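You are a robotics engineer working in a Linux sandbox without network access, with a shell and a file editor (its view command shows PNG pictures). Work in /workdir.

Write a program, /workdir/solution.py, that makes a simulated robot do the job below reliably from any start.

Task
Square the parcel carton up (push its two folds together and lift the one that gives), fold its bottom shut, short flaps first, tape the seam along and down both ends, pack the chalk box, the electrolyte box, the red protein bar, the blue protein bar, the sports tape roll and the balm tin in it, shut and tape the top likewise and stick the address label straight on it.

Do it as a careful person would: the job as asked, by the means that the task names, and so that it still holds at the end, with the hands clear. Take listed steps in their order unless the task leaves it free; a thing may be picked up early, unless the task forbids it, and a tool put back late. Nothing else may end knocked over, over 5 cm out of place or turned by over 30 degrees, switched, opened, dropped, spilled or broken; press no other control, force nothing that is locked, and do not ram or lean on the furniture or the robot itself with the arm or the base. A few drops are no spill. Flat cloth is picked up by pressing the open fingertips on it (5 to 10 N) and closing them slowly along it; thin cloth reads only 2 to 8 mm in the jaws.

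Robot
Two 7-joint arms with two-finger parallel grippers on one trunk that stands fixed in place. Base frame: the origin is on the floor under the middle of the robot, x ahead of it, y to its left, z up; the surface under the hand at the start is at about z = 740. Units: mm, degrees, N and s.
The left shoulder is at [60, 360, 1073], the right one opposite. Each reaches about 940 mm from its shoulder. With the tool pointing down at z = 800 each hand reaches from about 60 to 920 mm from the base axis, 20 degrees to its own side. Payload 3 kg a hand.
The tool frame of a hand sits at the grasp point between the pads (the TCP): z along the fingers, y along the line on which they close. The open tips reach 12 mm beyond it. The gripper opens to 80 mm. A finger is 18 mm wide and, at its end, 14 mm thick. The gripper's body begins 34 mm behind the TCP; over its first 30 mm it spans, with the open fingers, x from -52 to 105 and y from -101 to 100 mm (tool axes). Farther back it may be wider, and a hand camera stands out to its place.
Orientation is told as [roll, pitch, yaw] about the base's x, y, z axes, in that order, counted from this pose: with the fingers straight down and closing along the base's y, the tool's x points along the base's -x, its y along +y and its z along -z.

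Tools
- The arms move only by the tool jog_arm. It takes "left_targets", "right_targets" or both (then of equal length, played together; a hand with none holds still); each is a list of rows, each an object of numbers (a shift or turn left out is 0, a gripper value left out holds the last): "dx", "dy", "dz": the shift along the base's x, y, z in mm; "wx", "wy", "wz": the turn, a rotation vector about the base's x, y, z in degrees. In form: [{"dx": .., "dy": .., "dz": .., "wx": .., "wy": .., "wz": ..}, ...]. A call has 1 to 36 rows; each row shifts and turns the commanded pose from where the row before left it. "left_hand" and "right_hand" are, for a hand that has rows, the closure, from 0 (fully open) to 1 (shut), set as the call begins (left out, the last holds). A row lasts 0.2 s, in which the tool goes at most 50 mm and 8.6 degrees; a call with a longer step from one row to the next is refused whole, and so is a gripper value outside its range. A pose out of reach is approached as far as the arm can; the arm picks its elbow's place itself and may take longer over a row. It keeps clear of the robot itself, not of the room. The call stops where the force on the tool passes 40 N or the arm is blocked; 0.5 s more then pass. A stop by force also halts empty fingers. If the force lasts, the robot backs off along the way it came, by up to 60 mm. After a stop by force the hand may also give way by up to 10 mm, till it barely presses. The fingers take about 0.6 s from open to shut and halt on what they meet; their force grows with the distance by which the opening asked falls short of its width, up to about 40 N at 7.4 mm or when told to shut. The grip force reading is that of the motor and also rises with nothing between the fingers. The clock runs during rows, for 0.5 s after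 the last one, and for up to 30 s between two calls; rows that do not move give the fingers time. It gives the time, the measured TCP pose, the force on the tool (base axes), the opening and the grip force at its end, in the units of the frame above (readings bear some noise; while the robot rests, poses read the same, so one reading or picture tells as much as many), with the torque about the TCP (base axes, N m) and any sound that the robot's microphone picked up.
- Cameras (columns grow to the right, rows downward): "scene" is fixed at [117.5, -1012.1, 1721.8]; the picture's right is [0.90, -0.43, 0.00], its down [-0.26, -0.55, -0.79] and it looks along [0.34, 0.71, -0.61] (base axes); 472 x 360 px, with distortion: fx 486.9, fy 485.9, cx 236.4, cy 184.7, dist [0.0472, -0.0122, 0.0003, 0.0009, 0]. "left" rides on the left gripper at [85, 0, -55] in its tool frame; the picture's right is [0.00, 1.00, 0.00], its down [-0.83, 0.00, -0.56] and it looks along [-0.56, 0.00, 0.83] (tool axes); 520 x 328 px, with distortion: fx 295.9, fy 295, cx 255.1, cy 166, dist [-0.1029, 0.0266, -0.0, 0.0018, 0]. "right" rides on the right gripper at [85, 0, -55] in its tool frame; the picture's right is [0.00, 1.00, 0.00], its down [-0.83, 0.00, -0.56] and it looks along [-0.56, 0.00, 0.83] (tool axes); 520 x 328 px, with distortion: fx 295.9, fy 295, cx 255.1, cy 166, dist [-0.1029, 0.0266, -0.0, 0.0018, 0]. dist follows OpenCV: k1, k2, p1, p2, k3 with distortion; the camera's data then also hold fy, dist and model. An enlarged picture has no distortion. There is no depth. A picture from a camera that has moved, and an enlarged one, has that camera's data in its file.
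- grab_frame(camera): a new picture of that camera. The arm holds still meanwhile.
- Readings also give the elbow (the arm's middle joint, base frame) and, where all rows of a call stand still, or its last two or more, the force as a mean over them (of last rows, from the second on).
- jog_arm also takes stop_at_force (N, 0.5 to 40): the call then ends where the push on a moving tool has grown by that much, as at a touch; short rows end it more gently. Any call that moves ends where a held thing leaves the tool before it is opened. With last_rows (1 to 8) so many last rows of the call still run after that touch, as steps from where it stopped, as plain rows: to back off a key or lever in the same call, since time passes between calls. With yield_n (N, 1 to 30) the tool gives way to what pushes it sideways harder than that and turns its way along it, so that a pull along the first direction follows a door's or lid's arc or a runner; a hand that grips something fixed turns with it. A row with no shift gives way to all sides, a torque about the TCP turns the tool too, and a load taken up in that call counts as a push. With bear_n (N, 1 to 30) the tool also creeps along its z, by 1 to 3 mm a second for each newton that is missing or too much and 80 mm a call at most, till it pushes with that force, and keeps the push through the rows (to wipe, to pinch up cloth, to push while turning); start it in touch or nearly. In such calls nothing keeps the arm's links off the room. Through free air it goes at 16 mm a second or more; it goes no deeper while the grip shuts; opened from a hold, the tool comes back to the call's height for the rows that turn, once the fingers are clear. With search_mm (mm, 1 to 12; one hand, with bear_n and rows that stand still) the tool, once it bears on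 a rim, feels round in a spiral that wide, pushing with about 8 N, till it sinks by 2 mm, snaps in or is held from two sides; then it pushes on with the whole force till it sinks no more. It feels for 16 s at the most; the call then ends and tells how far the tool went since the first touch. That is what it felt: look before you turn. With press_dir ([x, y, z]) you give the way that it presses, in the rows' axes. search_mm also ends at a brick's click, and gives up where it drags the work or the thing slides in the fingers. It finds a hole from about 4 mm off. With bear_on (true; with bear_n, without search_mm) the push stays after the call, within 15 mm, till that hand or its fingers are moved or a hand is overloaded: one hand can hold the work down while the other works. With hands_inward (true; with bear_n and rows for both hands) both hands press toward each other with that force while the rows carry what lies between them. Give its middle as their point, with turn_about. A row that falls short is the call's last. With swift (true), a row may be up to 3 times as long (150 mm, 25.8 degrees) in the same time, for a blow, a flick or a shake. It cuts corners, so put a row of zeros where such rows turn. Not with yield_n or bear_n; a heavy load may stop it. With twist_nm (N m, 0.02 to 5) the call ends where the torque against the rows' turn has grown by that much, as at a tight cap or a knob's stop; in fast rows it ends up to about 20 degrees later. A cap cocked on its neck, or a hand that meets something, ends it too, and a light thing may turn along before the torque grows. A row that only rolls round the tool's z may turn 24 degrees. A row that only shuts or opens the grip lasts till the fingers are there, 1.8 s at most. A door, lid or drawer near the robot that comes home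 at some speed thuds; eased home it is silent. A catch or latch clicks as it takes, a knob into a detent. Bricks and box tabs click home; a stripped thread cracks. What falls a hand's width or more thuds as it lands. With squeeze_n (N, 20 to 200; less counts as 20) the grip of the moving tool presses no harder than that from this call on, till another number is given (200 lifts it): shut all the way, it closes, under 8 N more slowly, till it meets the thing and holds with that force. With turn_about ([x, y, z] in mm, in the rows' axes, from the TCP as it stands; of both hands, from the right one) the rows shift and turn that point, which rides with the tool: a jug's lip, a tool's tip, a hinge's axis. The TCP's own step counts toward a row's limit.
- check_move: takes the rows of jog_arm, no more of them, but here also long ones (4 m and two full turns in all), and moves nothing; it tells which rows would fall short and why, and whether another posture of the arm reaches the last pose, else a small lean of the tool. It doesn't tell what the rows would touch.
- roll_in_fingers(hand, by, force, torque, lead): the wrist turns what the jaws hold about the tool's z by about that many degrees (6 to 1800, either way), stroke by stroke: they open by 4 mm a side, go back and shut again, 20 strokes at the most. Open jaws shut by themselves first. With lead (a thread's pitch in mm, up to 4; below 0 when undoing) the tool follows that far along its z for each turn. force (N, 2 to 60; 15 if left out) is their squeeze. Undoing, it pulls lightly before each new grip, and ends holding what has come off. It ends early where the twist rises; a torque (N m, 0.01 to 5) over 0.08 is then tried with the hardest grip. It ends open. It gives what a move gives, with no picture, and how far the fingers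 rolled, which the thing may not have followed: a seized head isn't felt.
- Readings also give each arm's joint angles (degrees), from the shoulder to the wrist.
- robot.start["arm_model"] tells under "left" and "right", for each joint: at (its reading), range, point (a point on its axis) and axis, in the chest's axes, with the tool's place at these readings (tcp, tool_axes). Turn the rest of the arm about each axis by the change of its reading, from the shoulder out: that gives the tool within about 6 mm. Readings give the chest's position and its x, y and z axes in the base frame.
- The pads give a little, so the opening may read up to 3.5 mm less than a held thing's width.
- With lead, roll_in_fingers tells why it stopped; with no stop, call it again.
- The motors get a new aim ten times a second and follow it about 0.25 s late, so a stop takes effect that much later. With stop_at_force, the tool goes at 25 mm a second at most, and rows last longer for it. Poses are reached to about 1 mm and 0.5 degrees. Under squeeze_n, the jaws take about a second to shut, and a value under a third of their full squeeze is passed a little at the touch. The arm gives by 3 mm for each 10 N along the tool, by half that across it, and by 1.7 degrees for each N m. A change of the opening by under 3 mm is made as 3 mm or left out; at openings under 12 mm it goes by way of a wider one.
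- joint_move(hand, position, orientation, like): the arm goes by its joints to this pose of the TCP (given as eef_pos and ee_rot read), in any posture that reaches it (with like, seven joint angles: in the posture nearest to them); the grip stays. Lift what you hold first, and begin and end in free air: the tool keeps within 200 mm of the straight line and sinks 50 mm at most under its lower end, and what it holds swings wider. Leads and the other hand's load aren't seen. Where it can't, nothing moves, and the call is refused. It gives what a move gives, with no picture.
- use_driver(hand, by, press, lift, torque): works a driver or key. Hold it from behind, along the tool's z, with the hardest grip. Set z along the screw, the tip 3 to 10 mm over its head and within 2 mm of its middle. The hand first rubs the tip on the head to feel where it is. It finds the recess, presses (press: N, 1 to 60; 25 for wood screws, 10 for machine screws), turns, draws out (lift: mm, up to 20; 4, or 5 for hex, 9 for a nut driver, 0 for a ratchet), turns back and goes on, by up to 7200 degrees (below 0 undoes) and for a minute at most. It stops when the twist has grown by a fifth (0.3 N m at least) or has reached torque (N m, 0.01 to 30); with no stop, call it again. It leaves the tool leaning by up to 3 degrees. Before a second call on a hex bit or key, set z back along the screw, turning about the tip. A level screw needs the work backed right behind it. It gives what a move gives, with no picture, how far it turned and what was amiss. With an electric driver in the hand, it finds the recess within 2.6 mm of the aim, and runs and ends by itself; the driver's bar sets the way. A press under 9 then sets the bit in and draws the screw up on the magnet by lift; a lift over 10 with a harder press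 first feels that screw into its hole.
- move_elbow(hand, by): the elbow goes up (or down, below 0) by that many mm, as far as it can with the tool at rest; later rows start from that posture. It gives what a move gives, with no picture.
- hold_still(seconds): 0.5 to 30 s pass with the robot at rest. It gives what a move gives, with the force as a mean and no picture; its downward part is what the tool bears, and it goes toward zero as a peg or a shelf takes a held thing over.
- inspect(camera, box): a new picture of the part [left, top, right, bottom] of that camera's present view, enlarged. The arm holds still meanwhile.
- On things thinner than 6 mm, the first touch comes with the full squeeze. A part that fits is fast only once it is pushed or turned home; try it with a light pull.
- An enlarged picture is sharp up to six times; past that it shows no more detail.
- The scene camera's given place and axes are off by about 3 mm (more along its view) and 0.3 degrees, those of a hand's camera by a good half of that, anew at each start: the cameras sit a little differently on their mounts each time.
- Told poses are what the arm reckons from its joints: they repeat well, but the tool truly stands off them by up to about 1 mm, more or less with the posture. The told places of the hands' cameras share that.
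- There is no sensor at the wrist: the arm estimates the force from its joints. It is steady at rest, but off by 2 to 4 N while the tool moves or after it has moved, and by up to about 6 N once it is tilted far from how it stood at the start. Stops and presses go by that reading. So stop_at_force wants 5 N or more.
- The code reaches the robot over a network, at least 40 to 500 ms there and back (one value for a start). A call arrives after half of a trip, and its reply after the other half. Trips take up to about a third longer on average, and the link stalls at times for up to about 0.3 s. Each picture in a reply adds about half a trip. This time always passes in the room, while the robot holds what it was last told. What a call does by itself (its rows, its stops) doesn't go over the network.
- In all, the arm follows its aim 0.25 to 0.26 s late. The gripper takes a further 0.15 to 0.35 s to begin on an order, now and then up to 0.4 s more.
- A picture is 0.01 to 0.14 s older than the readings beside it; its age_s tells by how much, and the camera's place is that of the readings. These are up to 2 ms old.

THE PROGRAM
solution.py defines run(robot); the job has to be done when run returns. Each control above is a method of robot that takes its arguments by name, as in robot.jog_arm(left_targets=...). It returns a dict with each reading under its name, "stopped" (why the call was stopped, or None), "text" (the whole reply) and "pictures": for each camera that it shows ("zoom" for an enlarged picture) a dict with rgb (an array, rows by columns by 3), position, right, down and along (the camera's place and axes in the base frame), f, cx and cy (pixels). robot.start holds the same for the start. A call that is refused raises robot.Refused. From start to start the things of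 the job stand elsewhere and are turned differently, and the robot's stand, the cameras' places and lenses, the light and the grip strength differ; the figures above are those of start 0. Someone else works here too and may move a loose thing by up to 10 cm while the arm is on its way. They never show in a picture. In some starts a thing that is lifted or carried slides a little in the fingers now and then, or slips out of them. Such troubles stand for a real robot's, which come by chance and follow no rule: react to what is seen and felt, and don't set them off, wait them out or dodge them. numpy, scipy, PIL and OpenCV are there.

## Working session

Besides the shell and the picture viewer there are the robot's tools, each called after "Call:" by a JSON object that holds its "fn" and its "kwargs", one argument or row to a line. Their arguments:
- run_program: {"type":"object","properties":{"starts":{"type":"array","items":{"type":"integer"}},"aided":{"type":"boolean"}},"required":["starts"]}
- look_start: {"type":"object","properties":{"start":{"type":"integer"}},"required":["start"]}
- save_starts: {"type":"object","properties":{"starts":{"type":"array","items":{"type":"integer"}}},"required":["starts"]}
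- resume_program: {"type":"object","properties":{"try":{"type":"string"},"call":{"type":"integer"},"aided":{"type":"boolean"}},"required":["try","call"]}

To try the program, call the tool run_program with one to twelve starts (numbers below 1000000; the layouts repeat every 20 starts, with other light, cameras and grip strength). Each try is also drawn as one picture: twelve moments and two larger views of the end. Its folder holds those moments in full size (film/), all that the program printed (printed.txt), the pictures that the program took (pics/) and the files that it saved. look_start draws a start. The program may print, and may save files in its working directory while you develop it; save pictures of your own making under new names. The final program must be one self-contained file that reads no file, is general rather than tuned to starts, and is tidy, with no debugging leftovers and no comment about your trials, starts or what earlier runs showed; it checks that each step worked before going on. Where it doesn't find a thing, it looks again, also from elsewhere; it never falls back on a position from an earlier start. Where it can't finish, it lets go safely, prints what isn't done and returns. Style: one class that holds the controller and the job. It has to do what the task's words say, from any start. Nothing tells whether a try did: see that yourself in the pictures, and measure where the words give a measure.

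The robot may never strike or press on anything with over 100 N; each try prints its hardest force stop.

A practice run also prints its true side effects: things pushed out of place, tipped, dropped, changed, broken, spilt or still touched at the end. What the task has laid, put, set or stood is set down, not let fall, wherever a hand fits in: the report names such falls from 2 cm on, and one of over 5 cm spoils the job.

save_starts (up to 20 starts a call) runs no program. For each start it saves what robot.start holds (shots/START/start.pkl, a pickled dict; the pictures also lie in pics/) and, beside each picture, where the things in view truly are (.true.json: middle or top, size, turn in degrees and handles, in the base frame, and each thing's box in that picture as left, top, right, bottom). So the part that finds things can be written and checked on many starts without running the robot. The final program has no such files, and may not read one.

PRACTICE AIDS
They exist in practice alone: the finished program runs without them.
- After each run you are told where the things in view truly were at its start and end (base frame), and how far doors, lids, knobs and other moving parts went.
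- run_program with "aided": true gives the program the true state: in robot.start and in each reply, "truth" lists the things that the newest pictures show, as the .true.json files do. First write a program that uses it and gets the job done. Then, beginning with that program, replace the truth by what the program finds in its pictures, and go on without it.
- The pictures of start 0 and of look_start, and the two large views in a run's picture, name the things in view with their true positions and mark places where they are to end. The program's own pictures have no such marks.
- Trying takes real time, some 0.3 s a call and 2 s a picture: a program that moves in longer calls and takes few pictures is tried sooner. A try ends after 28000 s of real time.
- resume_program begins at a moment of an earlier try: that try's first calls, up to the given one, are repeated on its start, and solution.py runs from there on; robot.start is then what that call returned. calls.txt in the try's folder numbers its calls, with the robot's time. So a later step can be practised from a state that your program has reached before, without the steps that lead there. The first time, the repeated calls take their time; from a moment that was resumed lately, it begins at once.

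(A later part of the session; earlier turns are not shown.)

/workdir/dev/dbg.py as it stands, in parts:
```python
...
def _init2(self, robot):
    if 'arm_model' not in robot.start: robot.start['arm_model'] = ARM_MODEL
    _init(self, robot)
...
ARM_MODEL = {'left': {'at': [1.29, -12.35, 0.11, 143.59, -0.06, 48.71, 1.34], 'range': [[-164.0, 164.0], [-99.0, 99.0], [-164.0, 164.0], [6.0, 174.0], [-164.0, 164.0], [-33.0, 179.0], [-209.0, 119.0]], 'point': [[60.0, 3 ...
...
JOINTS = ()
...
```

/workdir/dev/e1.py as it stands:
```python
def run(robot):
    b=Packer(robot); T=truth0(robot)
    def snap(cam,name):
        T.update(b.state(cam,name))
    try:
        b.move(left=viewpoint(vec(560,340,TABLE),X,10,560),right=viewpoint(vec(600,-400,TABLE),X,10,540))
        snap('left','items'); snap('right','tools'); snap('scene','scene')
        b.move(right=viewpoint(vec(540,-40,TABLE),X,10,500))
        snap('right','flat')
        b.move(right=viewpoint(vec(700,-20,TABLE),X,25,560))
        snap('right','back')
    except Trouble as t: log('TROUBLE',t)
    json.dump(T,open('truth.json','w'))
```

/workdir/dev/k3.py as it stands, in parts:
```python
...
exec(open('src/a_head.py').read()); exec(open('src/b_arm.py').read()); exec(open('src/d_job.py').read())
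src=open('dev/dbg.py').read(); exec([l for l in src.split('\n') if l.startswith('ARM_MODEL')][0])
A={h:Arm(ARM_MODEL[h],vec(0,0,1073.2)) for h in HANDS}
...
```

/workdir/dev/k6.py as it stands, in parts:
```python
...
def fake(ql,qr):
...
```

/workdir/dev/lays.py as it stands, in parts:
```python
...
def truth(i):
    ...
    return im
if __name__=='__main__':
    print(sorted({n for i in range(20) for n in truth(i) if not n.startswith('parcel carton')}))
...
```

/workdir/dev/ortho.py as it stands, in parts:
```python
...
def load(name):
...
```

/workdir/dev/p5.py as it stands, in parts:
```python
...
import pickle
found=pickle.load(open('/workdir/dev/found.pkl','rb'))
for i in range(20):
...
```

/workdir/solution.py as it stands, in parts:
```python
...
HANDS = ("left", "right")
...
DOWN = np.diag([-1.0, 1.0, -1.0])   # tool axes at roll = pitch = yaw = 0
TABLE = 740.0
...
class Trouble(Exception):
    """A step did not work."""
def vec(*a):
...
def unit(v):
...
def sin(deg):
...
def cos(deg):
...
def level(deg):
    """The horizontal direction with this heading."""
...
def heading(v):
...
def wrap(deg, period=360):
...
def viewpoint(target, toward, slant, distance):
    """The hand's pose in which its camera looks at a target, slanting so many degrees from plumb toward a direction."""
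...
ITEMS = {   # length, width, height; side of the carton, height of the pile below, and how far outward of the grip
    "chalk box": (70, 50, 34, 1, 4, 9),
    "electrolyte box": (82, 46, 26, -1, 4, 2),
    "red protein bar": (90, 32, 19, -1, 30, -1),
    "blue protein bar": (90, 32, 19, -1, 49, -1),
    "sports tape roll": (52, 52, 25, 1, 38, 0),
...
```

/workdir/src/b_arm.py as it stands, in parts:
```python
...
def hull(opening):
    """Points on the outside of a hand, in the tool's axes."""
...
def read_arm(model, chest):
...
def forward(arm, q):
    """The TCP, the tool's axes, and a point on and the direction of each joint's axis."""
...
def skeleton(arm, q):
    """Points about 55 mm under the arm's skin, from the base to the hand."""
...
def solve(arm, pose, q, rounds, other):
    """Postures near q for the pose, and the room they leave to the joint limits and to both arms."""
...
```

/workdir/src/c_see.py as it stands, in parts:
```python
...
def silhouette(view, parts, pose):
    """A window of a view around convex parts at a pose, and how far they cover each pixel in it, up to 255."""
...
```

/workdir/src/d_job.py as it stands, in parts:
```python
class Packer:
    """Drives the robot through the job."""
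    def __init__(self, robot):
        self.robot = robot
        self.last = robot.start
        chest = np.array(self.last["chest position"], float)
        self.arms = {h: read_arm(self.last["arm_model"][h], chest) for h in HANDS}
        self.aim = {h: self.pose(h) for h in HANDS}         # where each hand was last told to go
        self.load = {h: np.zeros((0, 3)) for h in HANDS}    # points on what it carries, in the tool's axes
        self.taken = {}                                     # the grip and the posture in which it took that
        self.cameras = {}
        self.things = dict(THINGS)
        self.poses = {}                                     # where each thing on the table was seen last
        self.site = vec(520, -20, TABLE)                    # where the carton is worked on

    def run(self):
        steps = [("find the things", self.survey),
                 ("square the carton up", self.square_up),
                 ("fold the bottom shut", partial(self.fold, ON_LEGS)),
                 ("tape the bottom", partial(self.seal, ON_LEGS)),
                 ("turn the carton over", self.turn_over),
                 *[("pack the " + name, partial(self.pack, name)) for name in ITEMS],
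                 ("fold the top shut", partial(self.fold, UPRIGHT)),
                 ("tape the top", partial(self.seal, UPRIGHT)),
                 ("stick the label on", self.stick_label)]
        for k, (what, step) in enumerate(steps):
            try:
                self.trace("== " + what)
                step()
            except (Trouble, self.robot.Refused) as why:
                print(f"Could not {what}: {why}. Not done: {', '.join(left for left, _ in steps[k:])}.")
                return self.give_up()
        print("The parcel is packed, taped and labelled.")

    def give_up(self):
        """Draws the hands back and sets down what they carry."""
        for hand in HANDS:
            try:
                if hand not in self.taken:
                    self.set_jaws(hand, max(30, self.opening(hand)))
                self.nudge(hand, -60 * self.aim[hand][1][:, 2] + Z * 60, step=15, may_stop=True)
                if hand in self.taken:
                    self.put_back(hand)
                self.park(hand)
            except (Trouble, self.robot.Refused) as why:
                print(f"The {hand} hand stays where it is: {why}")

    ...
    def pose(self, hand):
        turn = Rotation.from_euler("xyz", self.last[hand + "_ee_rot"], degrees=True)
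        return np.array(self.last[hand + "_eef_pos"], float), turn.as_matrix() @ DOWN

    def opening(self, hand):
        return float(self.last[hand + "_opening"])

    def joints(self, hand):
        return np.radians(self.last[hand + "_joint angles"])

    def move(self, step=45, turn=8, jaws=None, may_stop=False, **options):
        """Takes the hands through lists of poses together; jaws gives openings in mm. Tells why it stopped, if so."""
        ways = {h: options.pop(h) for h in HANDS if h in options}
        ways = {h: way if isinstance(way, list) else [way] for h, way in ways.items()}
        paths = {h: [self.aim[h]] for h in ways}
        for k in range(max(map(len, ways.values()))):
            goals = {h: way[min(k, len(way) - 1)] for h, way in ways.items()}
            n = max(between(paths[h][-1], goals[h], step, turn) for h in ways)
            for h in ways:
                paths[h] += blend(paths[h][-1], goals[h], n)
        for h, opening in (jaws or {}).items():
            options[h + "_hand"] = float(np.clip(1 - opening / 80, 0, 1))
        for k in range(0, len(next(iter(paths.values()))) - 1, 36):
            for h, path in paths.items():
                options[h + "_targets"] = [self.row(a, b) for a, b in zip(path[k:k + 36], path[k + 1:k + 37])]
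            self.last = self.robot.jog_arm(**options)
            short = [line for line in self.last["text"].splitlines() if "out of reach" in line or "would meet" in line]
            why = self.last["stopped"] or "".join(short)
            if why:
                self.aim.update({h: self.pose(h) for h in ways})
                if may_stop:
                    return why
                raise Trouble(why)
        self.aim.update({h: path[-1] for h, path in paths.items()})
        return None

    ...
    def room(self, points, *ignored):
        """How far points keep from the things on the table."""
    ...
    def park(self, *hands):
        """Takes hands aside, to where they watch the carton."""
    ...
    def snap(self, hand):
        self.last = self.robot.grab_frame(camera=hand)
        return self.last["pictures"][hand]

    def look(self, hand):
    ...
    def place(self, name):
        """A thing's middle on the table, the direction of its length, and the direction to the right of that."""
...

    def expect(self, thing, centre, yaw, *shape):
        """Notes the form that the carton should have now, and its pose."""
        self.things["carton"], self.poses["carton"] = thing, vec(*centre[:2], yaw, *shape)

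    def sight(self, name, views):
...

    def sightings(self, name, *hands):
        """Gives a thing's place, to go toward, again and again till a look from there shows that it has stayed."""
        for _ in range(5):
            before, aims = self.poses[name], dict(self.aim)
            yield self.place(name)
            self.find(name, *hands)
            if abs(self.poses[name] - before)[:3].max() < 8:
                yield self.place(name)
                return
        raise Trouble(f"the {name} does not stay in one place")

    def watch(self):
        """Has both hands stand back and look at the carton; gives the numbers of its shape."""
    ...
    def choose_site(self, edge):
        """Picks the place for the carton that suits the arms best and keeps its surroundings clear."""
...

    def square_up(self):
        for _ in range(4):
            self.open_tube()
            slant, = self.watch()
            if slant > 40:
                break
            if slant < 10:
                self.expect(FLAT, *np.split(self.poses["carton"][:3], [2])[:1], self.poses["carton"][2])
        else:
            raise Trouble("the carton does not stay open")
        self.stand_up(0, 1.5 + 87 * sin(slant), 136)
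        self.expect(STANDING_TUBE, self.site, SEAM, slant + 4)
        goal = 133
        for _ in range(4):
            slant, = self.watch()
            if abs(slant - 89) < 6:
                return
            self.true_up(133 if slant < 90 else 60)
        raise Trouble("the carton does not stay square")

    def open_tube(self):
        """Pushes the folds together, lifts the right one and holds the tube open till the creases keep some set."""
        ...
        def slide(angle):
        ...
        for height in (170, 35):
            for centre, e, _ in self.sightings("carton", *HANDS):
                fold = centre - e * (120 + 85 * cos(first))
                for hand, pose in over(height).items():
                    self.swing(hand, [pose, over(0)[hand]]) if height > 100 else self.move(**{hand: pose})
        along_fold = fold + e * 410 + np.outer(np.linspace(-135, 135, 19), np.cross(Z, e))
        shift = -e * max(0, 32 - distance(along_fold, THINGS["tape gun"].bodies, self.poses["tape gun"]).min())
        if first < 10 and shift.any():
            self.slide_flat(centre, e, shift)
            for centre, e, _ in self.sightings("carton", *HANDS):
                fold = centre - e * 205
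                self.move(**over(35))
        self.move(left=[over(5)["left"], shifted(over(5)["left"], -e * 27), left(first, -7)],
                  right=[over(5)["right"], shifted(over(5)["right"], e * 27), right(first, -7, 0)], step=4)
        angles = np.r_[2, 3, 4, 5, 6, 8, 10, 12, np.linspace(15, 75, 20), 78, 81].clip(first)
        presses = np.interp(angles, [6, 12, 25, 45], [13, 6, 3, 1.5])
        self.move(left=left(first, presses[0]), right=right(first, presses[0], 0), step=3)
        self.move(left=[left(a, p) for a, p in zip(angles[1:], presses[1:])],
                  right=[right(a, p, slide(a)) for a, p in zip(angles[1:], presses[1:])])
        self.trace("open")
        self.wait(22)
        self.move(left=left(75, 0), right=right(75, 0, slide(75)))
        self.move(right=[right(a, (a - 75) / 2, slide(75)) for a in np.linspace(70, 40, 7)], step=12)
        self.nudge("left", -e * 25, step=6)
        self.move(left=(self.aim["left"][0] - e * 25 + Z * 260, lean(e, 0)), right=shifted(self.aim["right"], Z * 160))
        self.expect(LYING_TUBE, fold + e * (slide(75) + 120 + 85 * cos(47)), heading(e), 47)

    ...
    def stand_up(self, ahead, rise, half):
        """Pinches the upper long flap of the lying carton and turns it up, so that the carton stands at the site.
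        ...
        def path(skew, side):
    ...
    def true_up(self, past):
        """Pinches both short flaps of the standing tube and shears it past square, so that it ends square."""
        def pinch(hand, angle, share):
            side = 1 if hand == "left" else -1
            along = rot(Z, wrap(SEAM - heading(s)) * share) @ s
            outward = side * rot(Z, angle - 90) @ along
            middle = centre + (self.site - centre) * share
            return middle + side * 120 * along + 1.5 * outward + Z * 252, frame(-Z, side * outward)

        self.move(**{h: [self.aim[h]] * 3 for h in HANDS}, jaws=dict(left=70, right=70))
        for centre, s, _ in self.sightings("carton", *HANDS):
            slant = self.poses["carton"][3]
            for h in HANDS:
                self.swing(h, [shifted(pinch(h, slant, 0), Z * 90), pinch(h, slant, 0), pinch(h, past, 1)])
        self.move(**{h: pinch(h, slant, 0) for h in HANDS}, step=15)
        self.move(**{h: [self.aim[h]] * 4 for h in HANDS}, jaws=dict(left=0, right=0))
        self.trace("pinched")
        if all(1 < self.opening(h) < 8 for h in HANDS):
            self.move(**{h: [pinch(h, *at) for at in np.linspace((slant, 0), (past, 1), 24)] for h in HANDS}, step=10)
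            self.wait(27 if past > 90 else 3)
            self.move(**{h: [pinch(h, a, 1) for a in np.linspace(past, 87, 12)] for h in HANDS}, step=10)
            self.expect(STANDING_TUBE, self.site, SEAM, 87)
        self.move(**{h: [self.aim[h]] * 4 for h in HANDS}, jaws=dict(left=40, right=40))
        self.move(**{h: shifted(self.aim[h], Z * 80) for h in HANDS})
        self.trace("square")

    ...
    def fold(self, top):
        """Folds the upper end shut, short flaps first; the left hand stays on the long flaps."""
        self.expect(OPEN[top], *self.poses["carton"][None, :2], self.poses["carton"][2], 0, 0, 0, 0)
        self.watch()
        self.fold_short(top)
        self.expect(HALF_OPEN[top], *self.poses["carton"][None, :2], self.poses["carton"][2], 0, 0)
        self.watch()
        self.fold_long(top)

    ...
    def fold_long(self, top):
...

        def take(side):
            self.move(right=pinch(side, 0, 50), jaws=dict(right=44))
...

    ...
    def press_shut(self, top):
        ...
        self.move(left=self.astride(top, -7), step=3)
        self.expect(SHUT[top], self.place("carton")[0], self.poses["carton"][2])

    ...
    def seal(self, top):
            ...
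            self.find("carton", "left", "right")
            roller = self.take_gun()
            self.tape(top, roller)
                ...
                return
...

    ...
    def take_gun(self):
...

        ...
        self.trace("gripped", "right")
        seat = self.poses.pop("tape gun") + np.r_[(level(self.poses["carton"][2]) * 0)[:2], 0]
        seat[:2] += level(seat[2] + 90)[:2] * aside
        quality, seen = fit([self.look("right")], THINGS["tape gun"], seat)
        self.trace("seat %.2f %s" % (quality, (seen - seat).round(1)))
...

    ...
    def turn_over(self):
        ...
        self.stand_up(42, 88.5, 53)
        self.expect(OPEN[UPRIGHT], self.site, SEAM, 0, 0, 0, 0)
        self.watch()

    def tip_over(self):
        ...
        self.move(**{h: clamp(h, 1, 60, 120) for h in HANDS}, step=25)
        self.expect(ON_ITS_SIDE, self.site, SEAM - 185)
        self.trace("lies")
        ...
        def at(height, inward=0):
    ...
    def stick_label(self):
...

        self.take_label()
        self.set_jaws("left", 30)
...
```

```bash
cd /workdir && cp dev/dbg.py old/src7/dbg.py && python3 - <<'EOF'
import re
old=open('dev/dbg.py').read()
model=[l for l in old.split('\n') if l.startswith('ARM_MODEL')][0]
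new='''

# ---- DEBUG ----
import json, time, pickle, base64, traceback
from PIL import Image
''' + model + '''
PICS = True; JOINTS = (); STOP = None; RESUME = None; TORQUE = ()
PAL = dict(table=(60,90,110),grey=(128,128,128),card=(190,140,90),red=(255,0,0),green=(0,200,0),blue=(0,0,255),purple=(170,0,220),yellow=(255,255,0),orange=(255,130,0),white=(255,255,255),black=(0,0,0),hidden=(255,170,200))
SHAPES = dict(FLAT=FLAT, LYING=LYING_TUBE, STANDING=STANDING_TUBE, SIDE=ON_ITS_SIDE, **{f'{n}{t}': d[t] for n, d in dict(OPEN=OPEN, HALF=HALF_OPEN, SHUT=SHUT).items() for t in d})
def shape_name(t): return [n for n, s in SHAPES.items() if s is t][0]
def log(*a):
    print(*a, file=open('log.txt', 'a'))
class Stop(BaseException): pass
class Proxy:
    def __init__(s, r): s.r = r; s.n = 0; s.start = r.start; s.Refused = r.Refused; s.heard = []; s.T = {}
    def __getattr__(s, name):
        def call(**k):
            s.n += 1
            try: rep = getattr(s.r, name)(**k)
            except s.Refused as w: log('   refused', name, str(w)[:100]); raise
            s.heard += [l.split(':', 1)[-1].strip() for l in rep['text'].split('\\n') if 'heard' in l]
            if name == 'grab_frame': s.T = {t['name']: t for t in rep.get('truth', [])}
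            if rep['stopped'] and not k.get('stop_at_force'): log('   STOPPED #%d' % s.n, name, rep['stopped'][:150])
            return rep
        return call
def _keep(pic, name):
    Image.fromarray(pic['rgb']).save(f'{name}.png')
    json.dump({k: (v.tolist() if isinstance(v, np.ndarray) else v) for k, v in pic.items() if k != 'rgb'}, open(f'{name}.json', 'w'))
def _state(self):
    return dict(n=self.robot.n, cameras=self.cameras, poses=self.poses, shape=shape_name(self.things['carton']), site=self.site, taken=self.taken, load=self.load, aim=self.aim,
                extra={k: v for k, v in vars(self).items() if k not in ('robot', 'last', 'arms', 'aim', 'load', 'taken', 'cameras', 'things', 'poses', 'site', 'raw')}, model=self.robot.start['arm_model'])
def _trace(self, tag, cam='scene'):
    self.k = getattr(self, 'k', 0) + 1
    if tag.startswith('=='):
        self.step = getattr(self, 'step', -1) + 1
        pickle.dump(_state(self), open(f'state{self.step}.pkl', 'wb'))
        log(tag, 'step', self.step, '#%d' % self.robot.n, 't%.0f' % self.last['clock'])
        if STOP is not None and self.step >= STOP: raise Stop
        return
    T = {}
    if PICS and cam:
        _keep(self.robot.grab_frame(camera=cam)['pictures'][cam], f't{self.k:03d}_' + tag.split()[0]); T = self.robot.T
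    c = T.get('parcel carton', {})
    ang = {''.join(w[0] for w in n.split()[2:]) if not n.startswith('parcel carton b') else 'k' + ''.join(w[0] for w in n.split()[3:]): t['now'] for n, t in T.items() if 'now' in t}
    f = lambda h: str(np.round(self.last[h + '_wrist_force']).astype(int).tolist()).replace(' ', '') + (' T' + str(np.round(self.last[h + '_ft_torque'], 2).tolist()).replace(' ', '') if h in TORQUE else '') + ' o%.0f' % self.opening(h) + ' m%.0f' % np.degrees(np.minimum(self.joints(h) - self.arms[h].low, self.arms[h].high - self.joints(h))).min()
    log(f'{self.k}', tag, '#%d t%.0f' % (self.robot.n, self.last['clock']), *([[int(x) for x in c['centre']], c.get('yaw'), c.get('tilt')] if c else []), ' '.join(f'{k}={v:.0f}' for k, v in sorted(ang.items()) if abs(v) > 0.5), 'L', f('left'), 'R', f('right'), *dict.fromkeys(self.robot.heard))
    self.robot.heard = []
def _true(self, name, pose):
    T = self.truths
    if name != 'carton':
        t = [t for n, t in T.items() if n.endswith({'label': 'address label'}.get(name, name))]
        return '' if not t or name == 'leaflet' else 'err %.1f %.1f %.1f' % (*(pose[:2] - t[0]['centre'][:2]), wrap(pose[2] - t[0]['yaw'], 90))
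    s = shape_name(self.things[name]); cs = []; ss = []
    if s == 'FLAT' and 'parcel carton' in T:
        t = T['parcel carton']; return 'err %.1f %.1f %.1f' % (*(pose[:2] - t['centre'][:2] - 85 * level(t['yaw'])[:2]), wrap(pose[2] - t['yaw'], 90))
    if s[:4] in ('OPEN', 'HALF', 'SHUT'):
        for n, t in T.items():
            if 'flap' in n and 'pivot' in t:
                ax = unit(vec(*t['axis'][:2], 0)); long = n.split()[2] in ('front', 'back'); nr = np.cross(ax, Z)
                cs.append(min([vec(*t['pivot'][:2], 0) + k * nr * (87 if long else 121.5) for k in (1, -1)], key=lambda p: np.linalg.norm(p[:2] - pose[:2])))
                if long: ss.append(wrap(pose[2] - heading(ax), 180))
        if cs: return 'err %.1f %.1f %.1f' % (*(pose[:2] - np.mean(cs, 0)[:2]), np.mean(ss) if ss else np.nan)
    return ' '.join('%.0f' % t['now'] for n, t in T.items() if 'now' in t and 'flap' not in n)
def _seen(self, name, quality, pose, views):
    self.k = getattr(self, 'k', 0) + 1
    thing = self.things[name]
    log(f'{self.k}   see', shape_name(thing) if name == 'carton' else name, 'q%.2f' % quality, None if pose is None else pose.round().astype(int).tolist(), '' if pose is None else _true(self, name, pose), '' if quality >= thing.least else 'FAIL')
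    if len(views) <= 2:
        ims = []
        for v in views:
            im = np.array([PAL[c] for c in COLOURS], np.uint8)[v.colour]; raw = self.raw.get(id(v.colour), im).copy()
            if pose is not None:
                w, c = silhouette(v, thing.shape(*pose[3:]), pose); m = (c > 127).astype(np.uint8); e = m - cv2.erode(m, np.ones((3, 3))); im[w][e > 0] = raw[w][e > 0] = (0, 255, 255)
            ims.append(np.vstack([raw, im]))
        Image.fromarray(np.hstack(ims)).save(f's{self.k:03d}_{name.split()[0]}.png')
        pickle.dump(dict(name=name, shape=shape_name(self.things['carton']), pose=pose, before=self.poses.get(name), views=[tuple(v) for v in views], truth=self.truths), open(f's{self.k:03d}.pkl', 'wb'))
        self.truths = {}
_snap = Packer.snap; _look = Packer.look
def _snap2(self, hand):
    pic = _snap(self, hand); self.truths.update(self.robot.T); self.pic = pic
    return pic
def _look2(self, hand):
    v = _look(self, hand); p = self.pic
    self.raw = dict(list(self.raw.items())[-3:]); self.raw[id(v.colour)] = cv2.undistort(p['rgb'], np.array([[p['f'], 0, p['cx']], [0, p['fy'], p['cy']], [0, 0, 1]]), np.array(p['dist'])); del self.pic
    return v
def _planned(self, hand, room, path):
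    if room < 8: log('      plan', hand, 'room %.0f' % room, path[0][0].round())
_move = Packer.move; _tj = Packer.turn_joints
def _move2(self, *a, **k):
    try: return _move(self, *a, **k)
    finally:
        for h in JOINTS:
            if h in k: log('      q', h[0], np.degrees(self.joints(h)).round().astype(int).tolist(), self.pose(h)[0].round().astype(int).tolist())
def _tj2(self, hand, goal, *a):
    _tj(self, hand, goal, *a)
    if hand in JOINTS: log('      J', np.degrees(goal).round().astype(int).tolist(), '->', np.degrees(self.joints(hand)).round().astype(int).tolist())
_give_up = Packer.give_up
def _give_up2(self):
    log('GIVE UP', *[f'{f.name}:{f.lineno}' for f in traceback.extract_tb(__import__('sys').exc_info()[2])], repr(__import__('sys').exc_info()[1])[:300]); self.trace('trouble')
    for h in HANDS: self.trace('trouble', h); log(h, self.pose(h)[0].round(), np.degrees(self.joints(h)).round())
    _give_up(self)
Packer.trace = _trace; Packer.seen = _seen; Packer.planned = _planned; Packer.snap = _snap2; Packer.look = _look2; Packer.move = _move2; Packer.turn_joints = _tj2; Packer.give_up = _give_up2
def begin(robot):
    S = pickle.loads(base64.b64decode(RESUME)) if RESUME else None
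    if 'arm_model' not in robot.start: robot.start['arm_model'] = S['model'] if S else ARM_MODEL
    b = Packer(Proxy(robot)); b.raw = {}; b.truths = {}
    if S:
        b.robot.n = S['n']; b.things['carton'] = SHAPES[S['shape']]; vars(b).update(S['extra']); b.step -= 1
        for k in ('cameras', 'poses', 'site', 'taken', 'load', 'aim'): setattr(b, k, S[k])
        steps = b.steps; first = b.step + 1; b.steps = lambda: steps()[first:]
    return b
def run(robot):
    b = begin(robot); t0 = time.process_time()
    try: b.run()
    except Stop: pass
    except Exception: log(traceback.format_exc()); raise
    log('end t%.0f cpu %.0f' % (b.last['clock'], time.process_time() - t0))
'''
open('dev/dbg.py','w').write(new.replace("'site', 'raw')}","'site', 'raw', 'steps', 'truths', 'pic')}"))
EOF
cat > dev/mk.py <<'EOF'
#!/usr/bin/env python3
"""mk.py [stop=N] [resume=runs/NNN_startX:step] [set='python'] [extra=file]"""
import sys,glob,base64,pickle,ast
o=dict(a.split('=',1) for a in sys.argv[1:])
s=''.join(open(f).read() for f in sorted(glob.glob('/workdir/src/[a-y]_*.py')))+open('/workdir/dev/dbg.py').read()
if 'stop' in o: s+=f"STOP = {o['stop']}\n"
if 'resume' in o:
    d,k=o['resume'].split(':'); b=open(f'/workdir/runs/{d}/state{k}.pkl','rb').read()
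    s+=f"RESUME = {base64.b64encode(b)!r}\n"; print('resume try',d,'call',pickle.loads(b)['n'])
if 'set' in o: s+=o['set']+'\n'
if 'extra' in o: s+=open(o['extra']).read()
ast.parse(s); open('/workdir/solution.py','w').write(s)
EOF
chmod +x dev/mk.py; rm dev/mk.sh dev/e1.py dev/p1.py dev/p2.py dev/p3.py dev/p4.py dev/k1.py dev/k2.py dev/k3.py dev/k5.py dev/k7.py dev/k8.py
python3 - <<'EOF'
p='/workdir/src/d_job.py'; s=open(p).read()
def rep(a,b,n=1):
    global s
    assert s.count(a)==n,(a,s.count(a)); s=s.replace(a,b)
rep('''    def run(self):
        steps = [("find the things", self.survey),
                 ("square the carton up", self.square_up),
                 ("fold the bottom shut", partial(self.fold, ON_LEGS)),
                 ("tape the bottom", partial(self.seal, ON_LEGS)),
                 ("turn the carton over", self.turn_over),
                 *[("pack the " + name, partial(self.pack, name)) for name in ITEMS],
                 ("fold the top shut", partial(self.fold, UPRIGHT)),
                 ("tape the top", partial(self.seal, UPRIGHT)),
                 ("stick the label on", self.stick_label)]
''','''    def steps(self):
        return [("find the things", self.survey),
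                ("open the carton", self.open_up),
                ("square it", self.square_up),
                ("fold the bottom shut", partial(self.fold, ON_LEGS)),
                ("tape the bottom", partial(self.seal, ON_LEGS)),
                ("turn the carton over", self.turn_over),
                *[("pack the " + name, partial(self.pack, name)) for name in ITEMS],
                ("fold the top shut", partial(self.fold, UPRIGHT)),
                ("tape the top", partial(self.seal, UPRIGHT)),
                ("stick the label on", self.stick_label)]

    def run(self):
        steps = self.steps()
''')
rep('''    def expect(self, thing, centre, yaw, *shape):
        """Notes the form that the carton should have now, and its pose."""
        self.things["carton"], self.poses["carton"] = thing, vec(*centre[:2], yaw, *shape)
''','''    def expect(self, thing, *shape, at=None):
        """Notes the form that the carton should have now and, if it was moved, its middle and yaw."""
        pose = self.poses["carton"][:3] if at is None else (*at[0][:2], at[1])
        self.things["carton"], self.poses["carton"] = thing, vec(*pose, *shape)
''')
rep('''    def square_up(self):
        for _ in range(4):
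            self.open_tube()
            slant, = self.watch()
            if slant > 40:
                break
            if slant < 10:
                self.expect(FLAT, *np.split(self.poses["carton"][:3], [2])[:1], self.poses["carton"][2])
        else:
            raise Trouble("the carton does not stay open")
        self.stand_up(0, 1.5 + 87 * sin(slant), 136)
        self.expect(STANDING_TUBE, self.site, SEAM, slant + 4)
        goal = 133
        for _ in range(4):
''','''    def open_up(self):
        for _ in range(4):
            self.open_tube()
            slant, = self.watch()
            if slant > 40:
                return
            if slant < 10:
                self.expect(FLAT)
        raise Trouble("it does not stay open")

    def square_up(self):
        slant = self.poses["carton"][3]
        self.stand_up(0, 1.5 + 87 * sin(slant), 136)
        self.expect(STANDING_TUBE, slant + 4, at=(self.site, SEAM))
        for _ in range(4):
''')
rep('self.expect(LYING_TUBE, fold + e * (slide(75) + 120 + 85 * cos(47)), heading(e), 47)','self.expect(LYING_TUBE, 47, at=(fold + e * (slide(75) + 120 + 85 * cos(47)), heading(e)))')
rep('self.expect(STANDING_TUBE, self.site, SEAM, 87)','self.expect(STANDING_TUBE, 87, at=(self.site, SEAM))')
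rep('self.expect(OPEN[top], *self.poses["carton"][None, :2], self.poses["carton"][2], 0, 0, 0, 0)','self.expect(OPEN[top], 0, 0, 0, 0)')
rep('self.expect(HALF_OPEN[top], *self.poses["carton"][None, :2], self.poses["carton"][2], 0, 0)','self.expect(HALF_OPEN[top], 0, 0)')
rep('self.expect(SHUT[top], self.place("carton")[0], self.poses["carton"][2])','self.expect(SHUT[top])')
rep('self.expect(OPEN[UPRIGHT], self.site, SEAM, 0, 0, 0, 0)','self.expect(OPEN[UPRIGHT], 0, 0, 0, 0, at=(self.site, SEAM))')
rep('self.expect(ON_ITS_SIDE, self.site, SEAM - 185)','self.expect(ON_ITS_SIDE, at=(self.site, SEAM - 185))')
rep('before, aims = self.poses[name], dict(self.aim)','before = self.poses[name]')
rep('''        seat = self.poses.pop("tape gun") + np.r_[(level(self.poses["carton"][2]) * 0)[:2], 0]
        seat[:2] += level(seat[2] + 90)[:2] * aside
''','''        seat = self.poses.pop("tape gun")
        seat += level(seat[2] + 90) * aside
''')
open(p,'w').write(s)
EOF
dev/mk.py stop=4 && python3 -c "
import solution" && echo ok
```

```text
ok
```

Call:
{"fn": "run_program", "kwargs": {
  "starts": [24,20,21,22],
  "aided": true
}}

```text
start 24: the program crashed; ended at 3 s after 2 calls; force stops 0; side effects: none; picture: runs/078_start24/film.png
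truly, at the start (base frame, mm): parcel carton middle [488.0, 65.0, 742.0], turned -90.0 degrees; chalk box middle [519.0, 475.0, 757.0], turned 150.0 degrees; parcel carton inside top [443.0, 65.0, 828.0], turned -90.0 degrees; electrolyte box middle [626.0, 402.0, 753.0], turned -99.0 degrees; red protein bar middle [570.0, 239.0, 749.0], turned -102.0 degrees; blue protein bar middle [410.0, 431.0, 749.0], turned -109.0 degrees; sports tape roll middle [677.0, 268.0, 752.0], turned -38.0 degrees; balm tin middle [513.0, 369.0, 751.0], turned -104.0 degrees; address label middle [563.0, -465.0, 815.0], turned -90.0 degrees; parcel carton back top flap middle [582.0, -105.0, 752.0], turned to 0.0 degrees (shut 90.0, open 0.0); parcel carton back wall middle [488.0, -105.0, 752.0], turned to 178.0 degrees (shut 90.0, open 0.0); parcel carton front top flap middle [582.0, 65.0, 742.0], turned to 0.0 degrees (shut 90.0, open 0.0); parcel carton left top flap middle [578.0, 100.0, 749.0], turned to 0.0 degrees (shut 90.0, open 0.0); parcel carton left wall middle [488.0, 100.0, 749.0], turned to 2.0 degrees (shut 90.0, open 0.0); parcel carton right wall middle [488.0, -140.0, 745.0], turned to 2.0 degrees (shut 90.0, open 0.0); parcel carton back bottom flap middle [394.0, -105.0, 752.0], turned to 0.0 degrees (shut 90.0, open 0.0)
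truly, at the end (base frame, mm): parcel carton middle [488.0, 65.0, 742.0], turned -90.0 degrees; chalk box middle [519.0, 475.0, 757.0], turned 150.0 degrees; parcel carton inside top [443.0, 65.0, 828.0], turned -90.0 degrees; electrolyte box middle [626.0, 402.0, 753.0], turned -99.0 degrees; red protein bar middle [570.0, 239.0, 749.0], turned -102.0 degrees; blue protein bar middle [410.0, 431.0, 749.0], turned -109.0 degrees; sports tape roll middle [677.0, 268.0, 752.0], turned -38.0 degrees; balm tin middle [513.0, 369.0, 751.0], turned -104.0 degrees; address label middle [563.0, -465.0, 815.0], turned -90.0 degrees
truly, parts that move: parcel carton back top flap turns from 90 (shut) to 0 (open) degrees: 0 at the start, 0 to 0 on the way, 0 at the end; parcel carton back wall turns from 90 (shut) to 0 (open) degrees: 178 at the start, 178 to 178 on the way, 178 at the end; parcel carton front top flap turns from 90 (shut) to 0 (open) degrees: 0 at the start, 0 to 0 on the way, 0 at the end; parcel carton left top flap turns from 90 (shut) to 0 (open) degrees: 0 at the start, 0 to 0 on the way, 0 at the end; parcel carton left wall turns from 90 (shut) to 0 (open) degrees: 2 at the start, 2 to 2 on the way, 2 at the end; parcel carton right wall turns from 90 (shut) to 0 (open) degrees: 2 at the start, 2 to 2 on the way, 2 at the end; parcel carton back bottom flap turns from 90 (shut) to 0 (open) degrees: 0 at the start, 0 to 0 on the way, 0 at the end
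Traceback (most recent call last):
  File "solution.py", line 1398, in run
    try: b.run()
         ~~~~~^^
  File "solution.py", line 513, in run
    step()
    ~~~~^^
  File "solution.py", line 752, in survey
    shots[h].append((self.snap(h), self.pose(h)))
                                   ~~~~~~~~~^^^
  File "solution.py", line 535, in pose
    turn = Rotation.from_euler("xyz", self.last[hand + "_ee_rot"], degrees=True)
                                      ~~~~~~~~~^^^^^^^^^^^^^^^^^^
KeyError: 'left_ee_rot'

start 20: the program crashed; ended at 3 s after 2 calls; force stops 0; side effects: none; picture: runs/078_start20/film.png
truly, at the start (base frame, mm): parcel carton middle [511.0, 104.0, 742.0], turned -73.0 degrees; chalk box middle [691.0, 191.0, 757.0], turned -91.0 degrees; parcel carton inside top [469.0, 90.0, 828.0], turned -73.0 degrees; electrolyte box middle [543.0, 334.0, 753.0], turned 51.0 degrees; red protein bar middle [706.0, 300.0, 749.0], turned -167.0 degrees; blue protein bar middle [786.0, 417.0, 749.0], turned -5.0 degrees; sports tape roll middle [580.0, 469.0, 752.0], turned 17.0 degrees; balm tin middle [642.0, 392.0, 751.0], turned 94.0 degrees; address label middle [665.0, -468.0, 815.0], turned -75.0 degrees; parcel carton back bottom flap middle [472.0, -86.0, 752.0], turned to 0.0 degrees (shut 90.0, open 0.0); parcel carton right bottom flap middle [486.0, -119.0, 745.0], turned to -0.0 degrees (shut 90.0, open 0.0); parcel carton front bottom flap middle [422.0, 76.0, 742.0], turned to 0.0 degrees (shut 90.0, open 0.0); parcel carton back wall middle [562.0, -59.0, 752.0], turned to 178.0 degrees (shut 90.0, open 0.0); parcel carton left bottom flap middle [415.0, 110.0, 749.0], turned to 0.0 degrees (shut 90.0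, open 0.0); parcel carton right wall middle [572.0, -92.0, 745.0], turned to 2.0 degrees (shut 90.0, open 0.0); parcel carton left wall middle [501.0, 137.0, 749.0], turned to 2.0 degrees (shut 90.0, open 0.0)
truly, at the end (base frame, mm): parcel carton middle [511.0, 104.0, 742.0], turned -73.0 degrees; chalk box middle [691.0, 191.0, 757.0], turned -91.0 degrees; parcel carton inside top [469.0, 90.0, 828.0], turned -73.0 degrees; electrolyte box middle [543.0, 334.0, 753.0], turned 51.0 degrees; red protein bar middle [706.0, 300.0, 749.0], turned -167.0 degrees; blue protein bar middle [786.0, 417.0, 749.0], turned -5.0 degrees; sports tape roll middle [580.0, 469.0, 752.0], turned 17.0 degrees; balm tin middle [642.0, 392.0, 751.0], turned 94.0 degrees; address label middle [665.0, -468.0, 815.0], turned -75.0 degrees
truly, parts that move: parcel carton back bottom flap turns from 90 (shut) to 0 (open) degrees: 0 at the start, 0 to 0 on the way, 0 at the end; parcel carton right bottom flap turns from 90 (shut) to 0 (open) degrees: -0 at the start, -0 to -0 on the way, -0 at the end; parcel carton front bottom flap turns from 90 (shut) to 0 (open) degrees: 0 at the start, 0 to 0 on the way, 0 at the end; parcel carton back wall turns from 90 (shut) to 0 (open) degrees: 178 at the start, 178 to 178 on the way, 178 at the end; parcel carton left bottom flap turns from 90 (shut) to 0 (open) degrees: 0 at the start, 0 to 0 on the way, 0 at the end; parcel carton right wall turns from 90 (shut) to 0 (open) degrees: 2 at the start, 2 to 2 on the way, 2 at the end; parcel carton left wall turns from 90 (shut) to 0 (open) degrees: 2 at the start, 2 to 2 on the way, 2 at the end
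Traceback (most recent call last):
  File "solution.py", line 1398, in run
    try: b.run()
         ~~~~~^^
  File "solution.py", line 513, in run
    step()
    ~~~~^^
  File "solution.py", line 752, in survey
    shots[h].append((self.snap(h), self.pose(h)))
                                   ~~~~~~~~~^^^
  File "solution.py", line 535, in pose
    turn = Rotation.from_euler("xyz", self.last[hand + "_ee_rot"], degrees=True)
                                      ~~~~~~~~~^^^^^^^^^^^^^^^^^^
KeyError: 'left_ee_rot'

start 21: the program crashed; ended at 3 s after 2 calls; force stops 0; side effects: none; picture: runs/078_start21/film.png
truly, at the start (base frame, mm): parcel carton middle [546.0, 3.0, 742.0], turned -90.0 degrees; chalk box middle [511.0, 180.0, 757.0], turned -9.0 degrees; parcel carton inside top [501.0, 3.0, 828.0], turned -90.0 degrees; electrolyte box middle [708.0, 193.0, 753.0], turned 92.0 degrees; red protein bar middle [404.0, 189.0, 749.0], turned 68.0 degrees; blue protein bar middle [753.0, 55.0, 749.0], turned 24.0 degrees; sports tape roll middle [513.0, 303.0, 752.0], turned 113.0 degrees; balm tin middle [510.0, 398.0, 751.0], turned 117.0 degrees; address label middle [661.0, -542.0, 815.0], turned -101.0 degrees; parcel carton back top flap middle [639.0, -167.0, 752.0], turned to 0.0 degrees (shut 90.0, open 0.0); parcel carton back wall middle [545.0, -167.0, 752.0], turned to 178.0 degrees (shut 90.0, open 0.0); red tape gun middle [530.0, -363.0, 769.0], turned -13.0 degrees; leaflet middle [919.0, -65.0, 873.0], turned -90.0 degrees; parcel carton back bottom flap middle [451.0, -166.0, 752.0], turned to 0.0 degrees (shut 90.0, open 0.0); parcel carton right bottom flap middle [455.0, -202.0, 745.0], turned to -0.0 degrees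 (shut 90.0, open 0.0); parcel carton front top flap middle [639.0, 3.0, 742.0], turned to 0.0 degrees (shut 90.0, open 0.0)
truly, at the end (base frame, mm): parcel carton middle [546.0, 3.0, 742.0], turned -90.0 degrees; chalk box middle [511.0, 180.0, 757.0], turned -9.0 degrees; parcel carton inside top [501.0, 3.0, 828.0], turned -90.0 degrees; electrolyte box middle [708.0, 193.0, 753.0], turned 92.0 degrees; red protein bar middle [404.0, 189.0, 749.0], turned 68.0 degrees; blue protein bar middle [753.0, 55.0, 749.0], turned 24.0 degrees; sports tape roll middle [513.0, 303.0, 752.0], turned 113.0 degrees; balm tin middle [510.0, 398.0, 751.0], turned 117.0 degrees; address label middle [661.0, -542.0, 815.0], turned -101.0 degrees
truly, parts that move: parcel carton back top flap turns from 90 (shut) to 0 (open) degrees: 0 at the start, 0 to 0 on the way, 0 at the end; parcel carton back wall turns from 90 (shut) to 0 (open) degrees: 178 at the start, 178 to 178 on the way, 178 at the end; parcel carton back bottom flap turns from 90 (shut) to 0 (open) degrees: 0 at the start, 0 to 0 on the way, 0 at the end; parcel carton right bottom flap turns from 90 (shut) to 0 (open) degrees: -0 at the start, -0 to -0 on the way, -0 at the end; parcel carton front top flap turns from 90 (shut) to 0 (open) degrees: 0 at the start, 0 to 0 on the way, 0 at the end
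Traceback (most recent call last):
  File "solution.py", line 1398, in run
    try: b.run()
         ~~~~~^^
  File "solution.py", line 513, in run
    step()
    ~~~~^^
  File "solution.py", line 752, in survey
    shots[h].append((self.snap(h), self.pose(h)))
                                   ~~~~~~~~~^^^
  File "solution.py", line 535, in pose
    turn = Rotation.from_euler("xyz", self.last[hand + "_ee_rot"], degrees=True)
                                      ~~~~~~~~~^^^^^^^^^^^^^^^^^^
KeyError: 'left_ee_rot'

start 22: the program crashed; ended at 3 s after 2 calls; force stops 0; side effects: none; picture: runs/078_start22/film.png
truly, at the start (base frame, mm): parcel carton middle [638.0, 65.0, 742.0], turned -90.0 degrees; chalk box middle [781.0, 230.0, 757.0], turned -137.0 degrees; parcel carton inside top [593.0, 65.0, 828.0], turned -90.0 degrees; electrolyte box middle [664.0, 394.0, 753.0], turned -116.0 degrees; red protein bar middle [500.0, 233.0, 749.0], turned -135.0 degrees; blue protein bar middle [462.0, 345.0, 749.0], turned 85.0 degrees; sports tape roll middle [777.0, 352.0, 752.0], turned -139.0 degrees; balm tin middle [608.0, 276.0, 751.0], turned 174.0 degrees; address label middle [713.0, -465.0, 815.0], turned -90.0 degrees; parcel carton back bottom flap middle [544.0, -105.0, 752.0], turned to 0.0 degrees (shut 90.0, open 0.0); parcel carton right bottom flap middle [548.0, -140.0, 745.0], turned to -0.0 degrees (shut 90.0, open 0.0); parcel carton back wall middle [638.0, -105.0, 752.0], turned to 178.0 degrees (shut 90.0, open 0.0); parcel carton right wall middle [638.0, -140.0, 745.0], turned to 2.0 degrees (shut 90.0, open 0.0); parcel carton front bottom flap middle [544.0, 65.0, 742.0], turned to 0.0 degrees (shut 90.0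, open 0.0); parcel carton left bottom flap middle [548.0, 100.0, 749.0], turned to 0.0 degrees (shut 90.0, open 0.0); parcel carton back top flap middle [732.0, -105.0, 752.0], turned to 0.0 degrees (shut 90.0, open 0.0)
truly, at the end (base frame, mm): parcel carton middle [638.0, 65.0, 742.0], turned -90.0 degrees; chalk box middle [781.0, 230.0, 757.0], turned -137.0 degrees; parcel carton inside top [593.0, 65.0, 828.0], turned -90.0 degrees; electrolyte box middle [664.0, 394.0, 753.0], turned -116.0 degrees; red protein bar middle [500.0, 233.0, 749.0], turned -135.0 degrees; blue protein bar middle [462.0, 345.0, 749.0], turned 85.0 degrees; sports tape roll middle [777.0, 352.0, 752.0], turned -139.0 degrees; balm tin middle [608.0, 276.0, 751.0], turned 174.0 degrees; address label middle [713.0, -465.0, 815.0], turned -90.0 degrees
truly, parts that move: parcel carton back bottom flap turns from 90 (shut) to 0 (open) degrees: 0 at the start, 0 to 0 on the way, 0 at the end; parcel carton right bottom flap turns from 90 (shut) to 0 (open) degrees: -0 at the start, -0 to -0 on the way, -0 at the end; parcel carton back wall turns from 90 (shut) to 0 (open) degrees: 178 at the start, 178 to 178 on the way, 178 at the end; parcel carton right wall turns from 90 (shut) to 0 (open) degrees: 2 at the start, 2 to 2 on the way, 2 at the end; parcel carton front bottom flap turns from 90 (shut) to 0 (open) degrees: 0 at the start, 0 to 0 on the way, 0 at the end; parcel carton left bottom flap turns from 90 (shut) to 0 (open) degrees: 0 at the start, 0 to 0 on the way, 0 at the end; parcel carton back top flap turns from 90 (shut) to 0 (open) degrees: 0 at the start, 0 to 0 on the way, 0 at the end
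Traceback (most recent call last):
  File "solution.py", line 1398, in run
    try: b.run()
         ~~~~~^^
  File "solution.py", line 513, in run
    step()
    ~~~~^^
  File "solution.py", line 752, in survey
    shots[h].append((self.snap(h), self.pose(h)))
                                   ~~~~~~~~~^^^
  File "solution.py", line 535, in pose
    turn = Rotation.from_euler("xyz", self.last[hand + "_ee_rot"], degrees=True)
                                      ~~~~~~~~~^^^^^^^^^^^^^^^^^^
KeyError: 'left_ee_rot'
```

```bash
cd /workdir && python3 - <<'EOF'
p='/workdir/src/d_job.py'; s=open(p).read()
a='''        self.last = self.robot.grab_frame(camera=hand)
        return self.last["pictures"][hand]
'''
assert a in s
s=s.replace(a,'''        return self.robot.grab_frame(camera=hand)["pictures"][hand]
''')
open(p,'w').write(s)
EOF
cat > dev/fake.py <<'EOF'
"""kinematic dry run: fake.py layouts... ; prints per step the least joint room and the least hand clearance"""
import sys,glob,pickle,inspect,time,collections; sys.path.insert(0,'/workdir/dev')
for f in sorted(glob.glob('/workdir/src/[a-y]_*.py')): exec(compile(open(f).read(),f,'exec'))
import lays
found=pickle.load(open('/workdir/dev/found.pkl','rb'))
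class Fake:
    class Refused(Exception): pass
    def __init__(s,i):
        s.start=pickle.load(open(f'/workdir/shots/{i}/start.pkl','rb')); s.t=0; s.calls=0
        ch=np.array(s.start['chest position'],float); s.arms={h:read_arm(s.start['arm_model'][h],ch) for h in HANDS}
        s.q={h:np.radians(s.start[h+'_joint angles']) for h in HANDS}; s.o=dict(left=80,right=80); s.low={}
        s.P={h:tuple(v[0] for v in forward(s.arms[h],s.q[h][None])[:2]) for h in HANDS}; s.start.update(s.rep())
    def rep(s):
        r=dict(clock=s.t,stopped=None,text=''); s.calls+=1
        for h in HANDS:
            r[h+'_eef_pos']=s.P[h][0]; r[h+'_ee_rot']=Rotation.from_matrix(s.P[h][1]@DOWN).as_euler('xyz',degrees=True); r[h+'_opening']=s.o[h]; r[h+'_joint angles']=np.degrees(s.q[h]); r[h+'_wrist_force']=np.zeros(3)
        return r
    def where(s):
        fr=[f.function for f in inspect.stack(0)]
        return [f for f in fr if f in vars(Packer) and f not in('move','nudge','set_jaws','swing','turn_joints','run','sightings')]
    def note(s,key,v):
        s.low[key]=min(s.low.get(key,1e9),v)
    def check(s,h,w):
        b=s.b; o=HANDS[h=='left']; tcp,R=s.P[h]; pts=tcp+np.vstack([hull(s.o[h]),b.load[h]])@R.T
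        if w in('open_tube','slide_flat'): pts=pts[:-18]
        for n,p in b.poses.items():
            if n!='carton': s.note((w,h[0],n),distance(pts,b.things[n].bodies,p).min())
        sk=skeleton(s.arms[h],s.q[h][None])[0]
        if 'leaflet' in b.poses: s.note((w,h[0],'leaflet/arm'),distance(sk[:20],b.things['leaflet'].bodies,b.poses['leaflet']).min()-55)
        s.note((w,h[0],'table/arm'),sk[8:20,2].min()-TABLE-55)
    def jog_arm(s,**k):
        W=s.where(); w=W[0]
        for h in HANDS:
            if h+'_hand' in k:
                o=80*(1-k[h+'_hand'])
                if o==0: o={'stand_up':3.3,'true_up':3.3,'fold_long':3.3,'take_gun':22,'take_label':.2}.get(w,0)
                if o==0 and w=='pick': o=ITEMS[s.b.item].width-1
                s.o[h]=o
        n=len(k.get('left_targets') or k['right_targets']); assert 1<=n<=36
        for j in range(n):
            for h in HANDS:
                if h+'_targets' not in k: continue
                r=k[h+'_targets'][j]; d=vec(r['dx'],r['dy'],r['dz']); t=vec(r['wx'],r['wy'],r['wz']); assert np.linalg.norm(d)<=50 and np.linalg.norm(t)<=8.6,(w,d,t)
                if not (d.any() or abs(t).max()>1e-6): continue
                s.P[h]=s.P[h][0]+d,Rotation.from_rotvec(t,degrees=True).as_matrix()@s.P[h][1]
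                o=HANDS[h=='left']; q,room=solve(s.arms[h],s.P[h],s.q[h][None],4,skeleton(s.arms[o],s.q[o][None])[0]); s.q[h]=q[0]
                s.note((w,h[0],'JOINT'),room[0]); s.check(h,w)
        s.t+=n*.2+.8; return s.rep()
    def joint_move(s,hand,position,orientation,like):
        w=s.where()[0]; q0=s.q[hand]
        for q in np.linspace(q0,np.radians(like),12):
            s.q[hand]=q; s.P[hand]=tuple(v[0] for v in forward(s.arms[hand],q[None])[:2]); s.check(hand,w+'~')
        s.t+=1+np.degrees(abs(q-q0).max())/40; return s.rep()
    def hold_still(s,seconds): s.t+=seconds; return s.rep()
class Dry(Packer):
    def trace(s,tag,cam=None):
        if tag.startswith(('site','swing')): s.notes.append(tag+('' if tag[1]=='i' else ':'+s.robot.where()[1]))
    def planned(s,h,room,path): s.robot.note((s.robot.where()[1],h[0],'PLAN'),room)
    def look(s,h): return None
    def sight(s,name,views): return True
    def taped(s,top): s.park(*HANDS); return True
    def pack(s,name): s.item=name; Packer.pack(s,name)
    def survey(s):
        F=found[s.i]; T=lays.truth(s.i)
        s.poses={'carton':vec(*F['flat']),'tape gun':vec(*F['gun']),'label':vec(*F['label']),'leaflet':vec(*F['leaflet']),**{n:vec(*T[n]['centre'][:2],T[n]['yaw']) for n in ITEMS}}
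        for spots in SURVEY: s.move(**{h: viewpoint(vec(*spot, TABLE), X, np.interp(spot[0], [450, 900], [5, 25]), 560) for h, spot in zip(HANDS, spots)})
        s.choose_site(F['edge'])
        if s.force_site is not None: s.site=vec(*s.force_site,TABLE)
Packer.trace=Packer.planned=None
fit=lambda v,t,g:(1,np.array(g,float)); share=lambda *a:1; carried=lambda *a:None
def dry(i,site=None,steps=None):
    r=Fake(i); b=Dry(r); r.b=b; b.i=i; b.notes=[]; b.force_site=site
    for k,(what,step) in enumerate(b.steps()):
        if steps is None or k<steps: step()
    return r,b
if __name__=='__main__':
    for i in map(int,sys.argv[1:]):
        t0=time.time(); r,b=dry(i)
        bad=[f'{w}.{h}.{n.split()[0] if "/" not in n else n}={v:.0f}' for (w,h,n),v in r.low.items() if v<(6 if n in('JOINT','PLAN') else 0) and not (w in('pick',) and n in ITEMS) and not (w=='take_gun' and n=='tape gun') and not (w=='take_label' and n=='label')]
        print(i,*b.notes,'t%.0f calls %d cpu%.0f'%(r.t,r.calls,time.time()-t0),'\n    ',*bad,flush=True)
EOF
python3 -c "
import pickle;print(pickle.load(open('dev/found.pkl','rb'))[4])"; timeout 550 python3 dev/fake.py 4
```

```text
{'flat': array([485.34810864, -23.86133887, -90.03574446]), 'gun': array([ 485.49494637, -306.99228906,    2.32688423]), 'label': array([ 5.61565485e+02, -4.67360011e+02,  2.55665436e-01]), 'edge': np.float64(322.4506179548114), 'foot': 758, 'leaflet': array([ 8.58460281e+02, -4.90600769e+01,  2.23937653e-01])}Traceback (most recent call last):
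  File "/workdir/dev/fake.py", line 78, in <module>
    t0=time.time(); r,b=dry(i)
                        ~~~^^^
  File "/workdir/dev/fake.py", line 74, in dry
    if steps is None or k<steps: step()
                                 ~~~~^^
  File "/workdir/src/d_job.py", line 455, in fold
    self.fold_long(top)
    ~~~~~~~~~~~~~~^^^^^
  File "/workdir/src/d_job.py", line 510, in fold_long
    take(-1)
    ~~~~^^^^
  File "/workdir/src/d_job.py", line 500, in take
    raise Trouble("the long flap is not in the fingers")
Trouble: the long flap is not in the fingers
```

```bash
cd /workdir && sed -i 's/        def take(side):/        def grasp(side):/; s/^        take(-1)/        grasp(-1)/; s/^        take(1)/        grasp(1)/' src/d_job.py && timeout 550 python3 dev/fake.py 4
```

```text
4 site [570. -25.] room 2 items 118 edge 322 t1002 calls 443 cpu11 
     open_tube.r.tape=-3 park.l.PLAN=-9 park.l.JOINT=-9 fold_long.l.JOINT=2 fold_long.r.JOINT=-4 fold_long.r.leaflet=-19 take_gun.r.JOINT=-5 tape.r.PLAN=-58 put_back.r.JOINT=-119 stick_label.l.PLAN=-13
```

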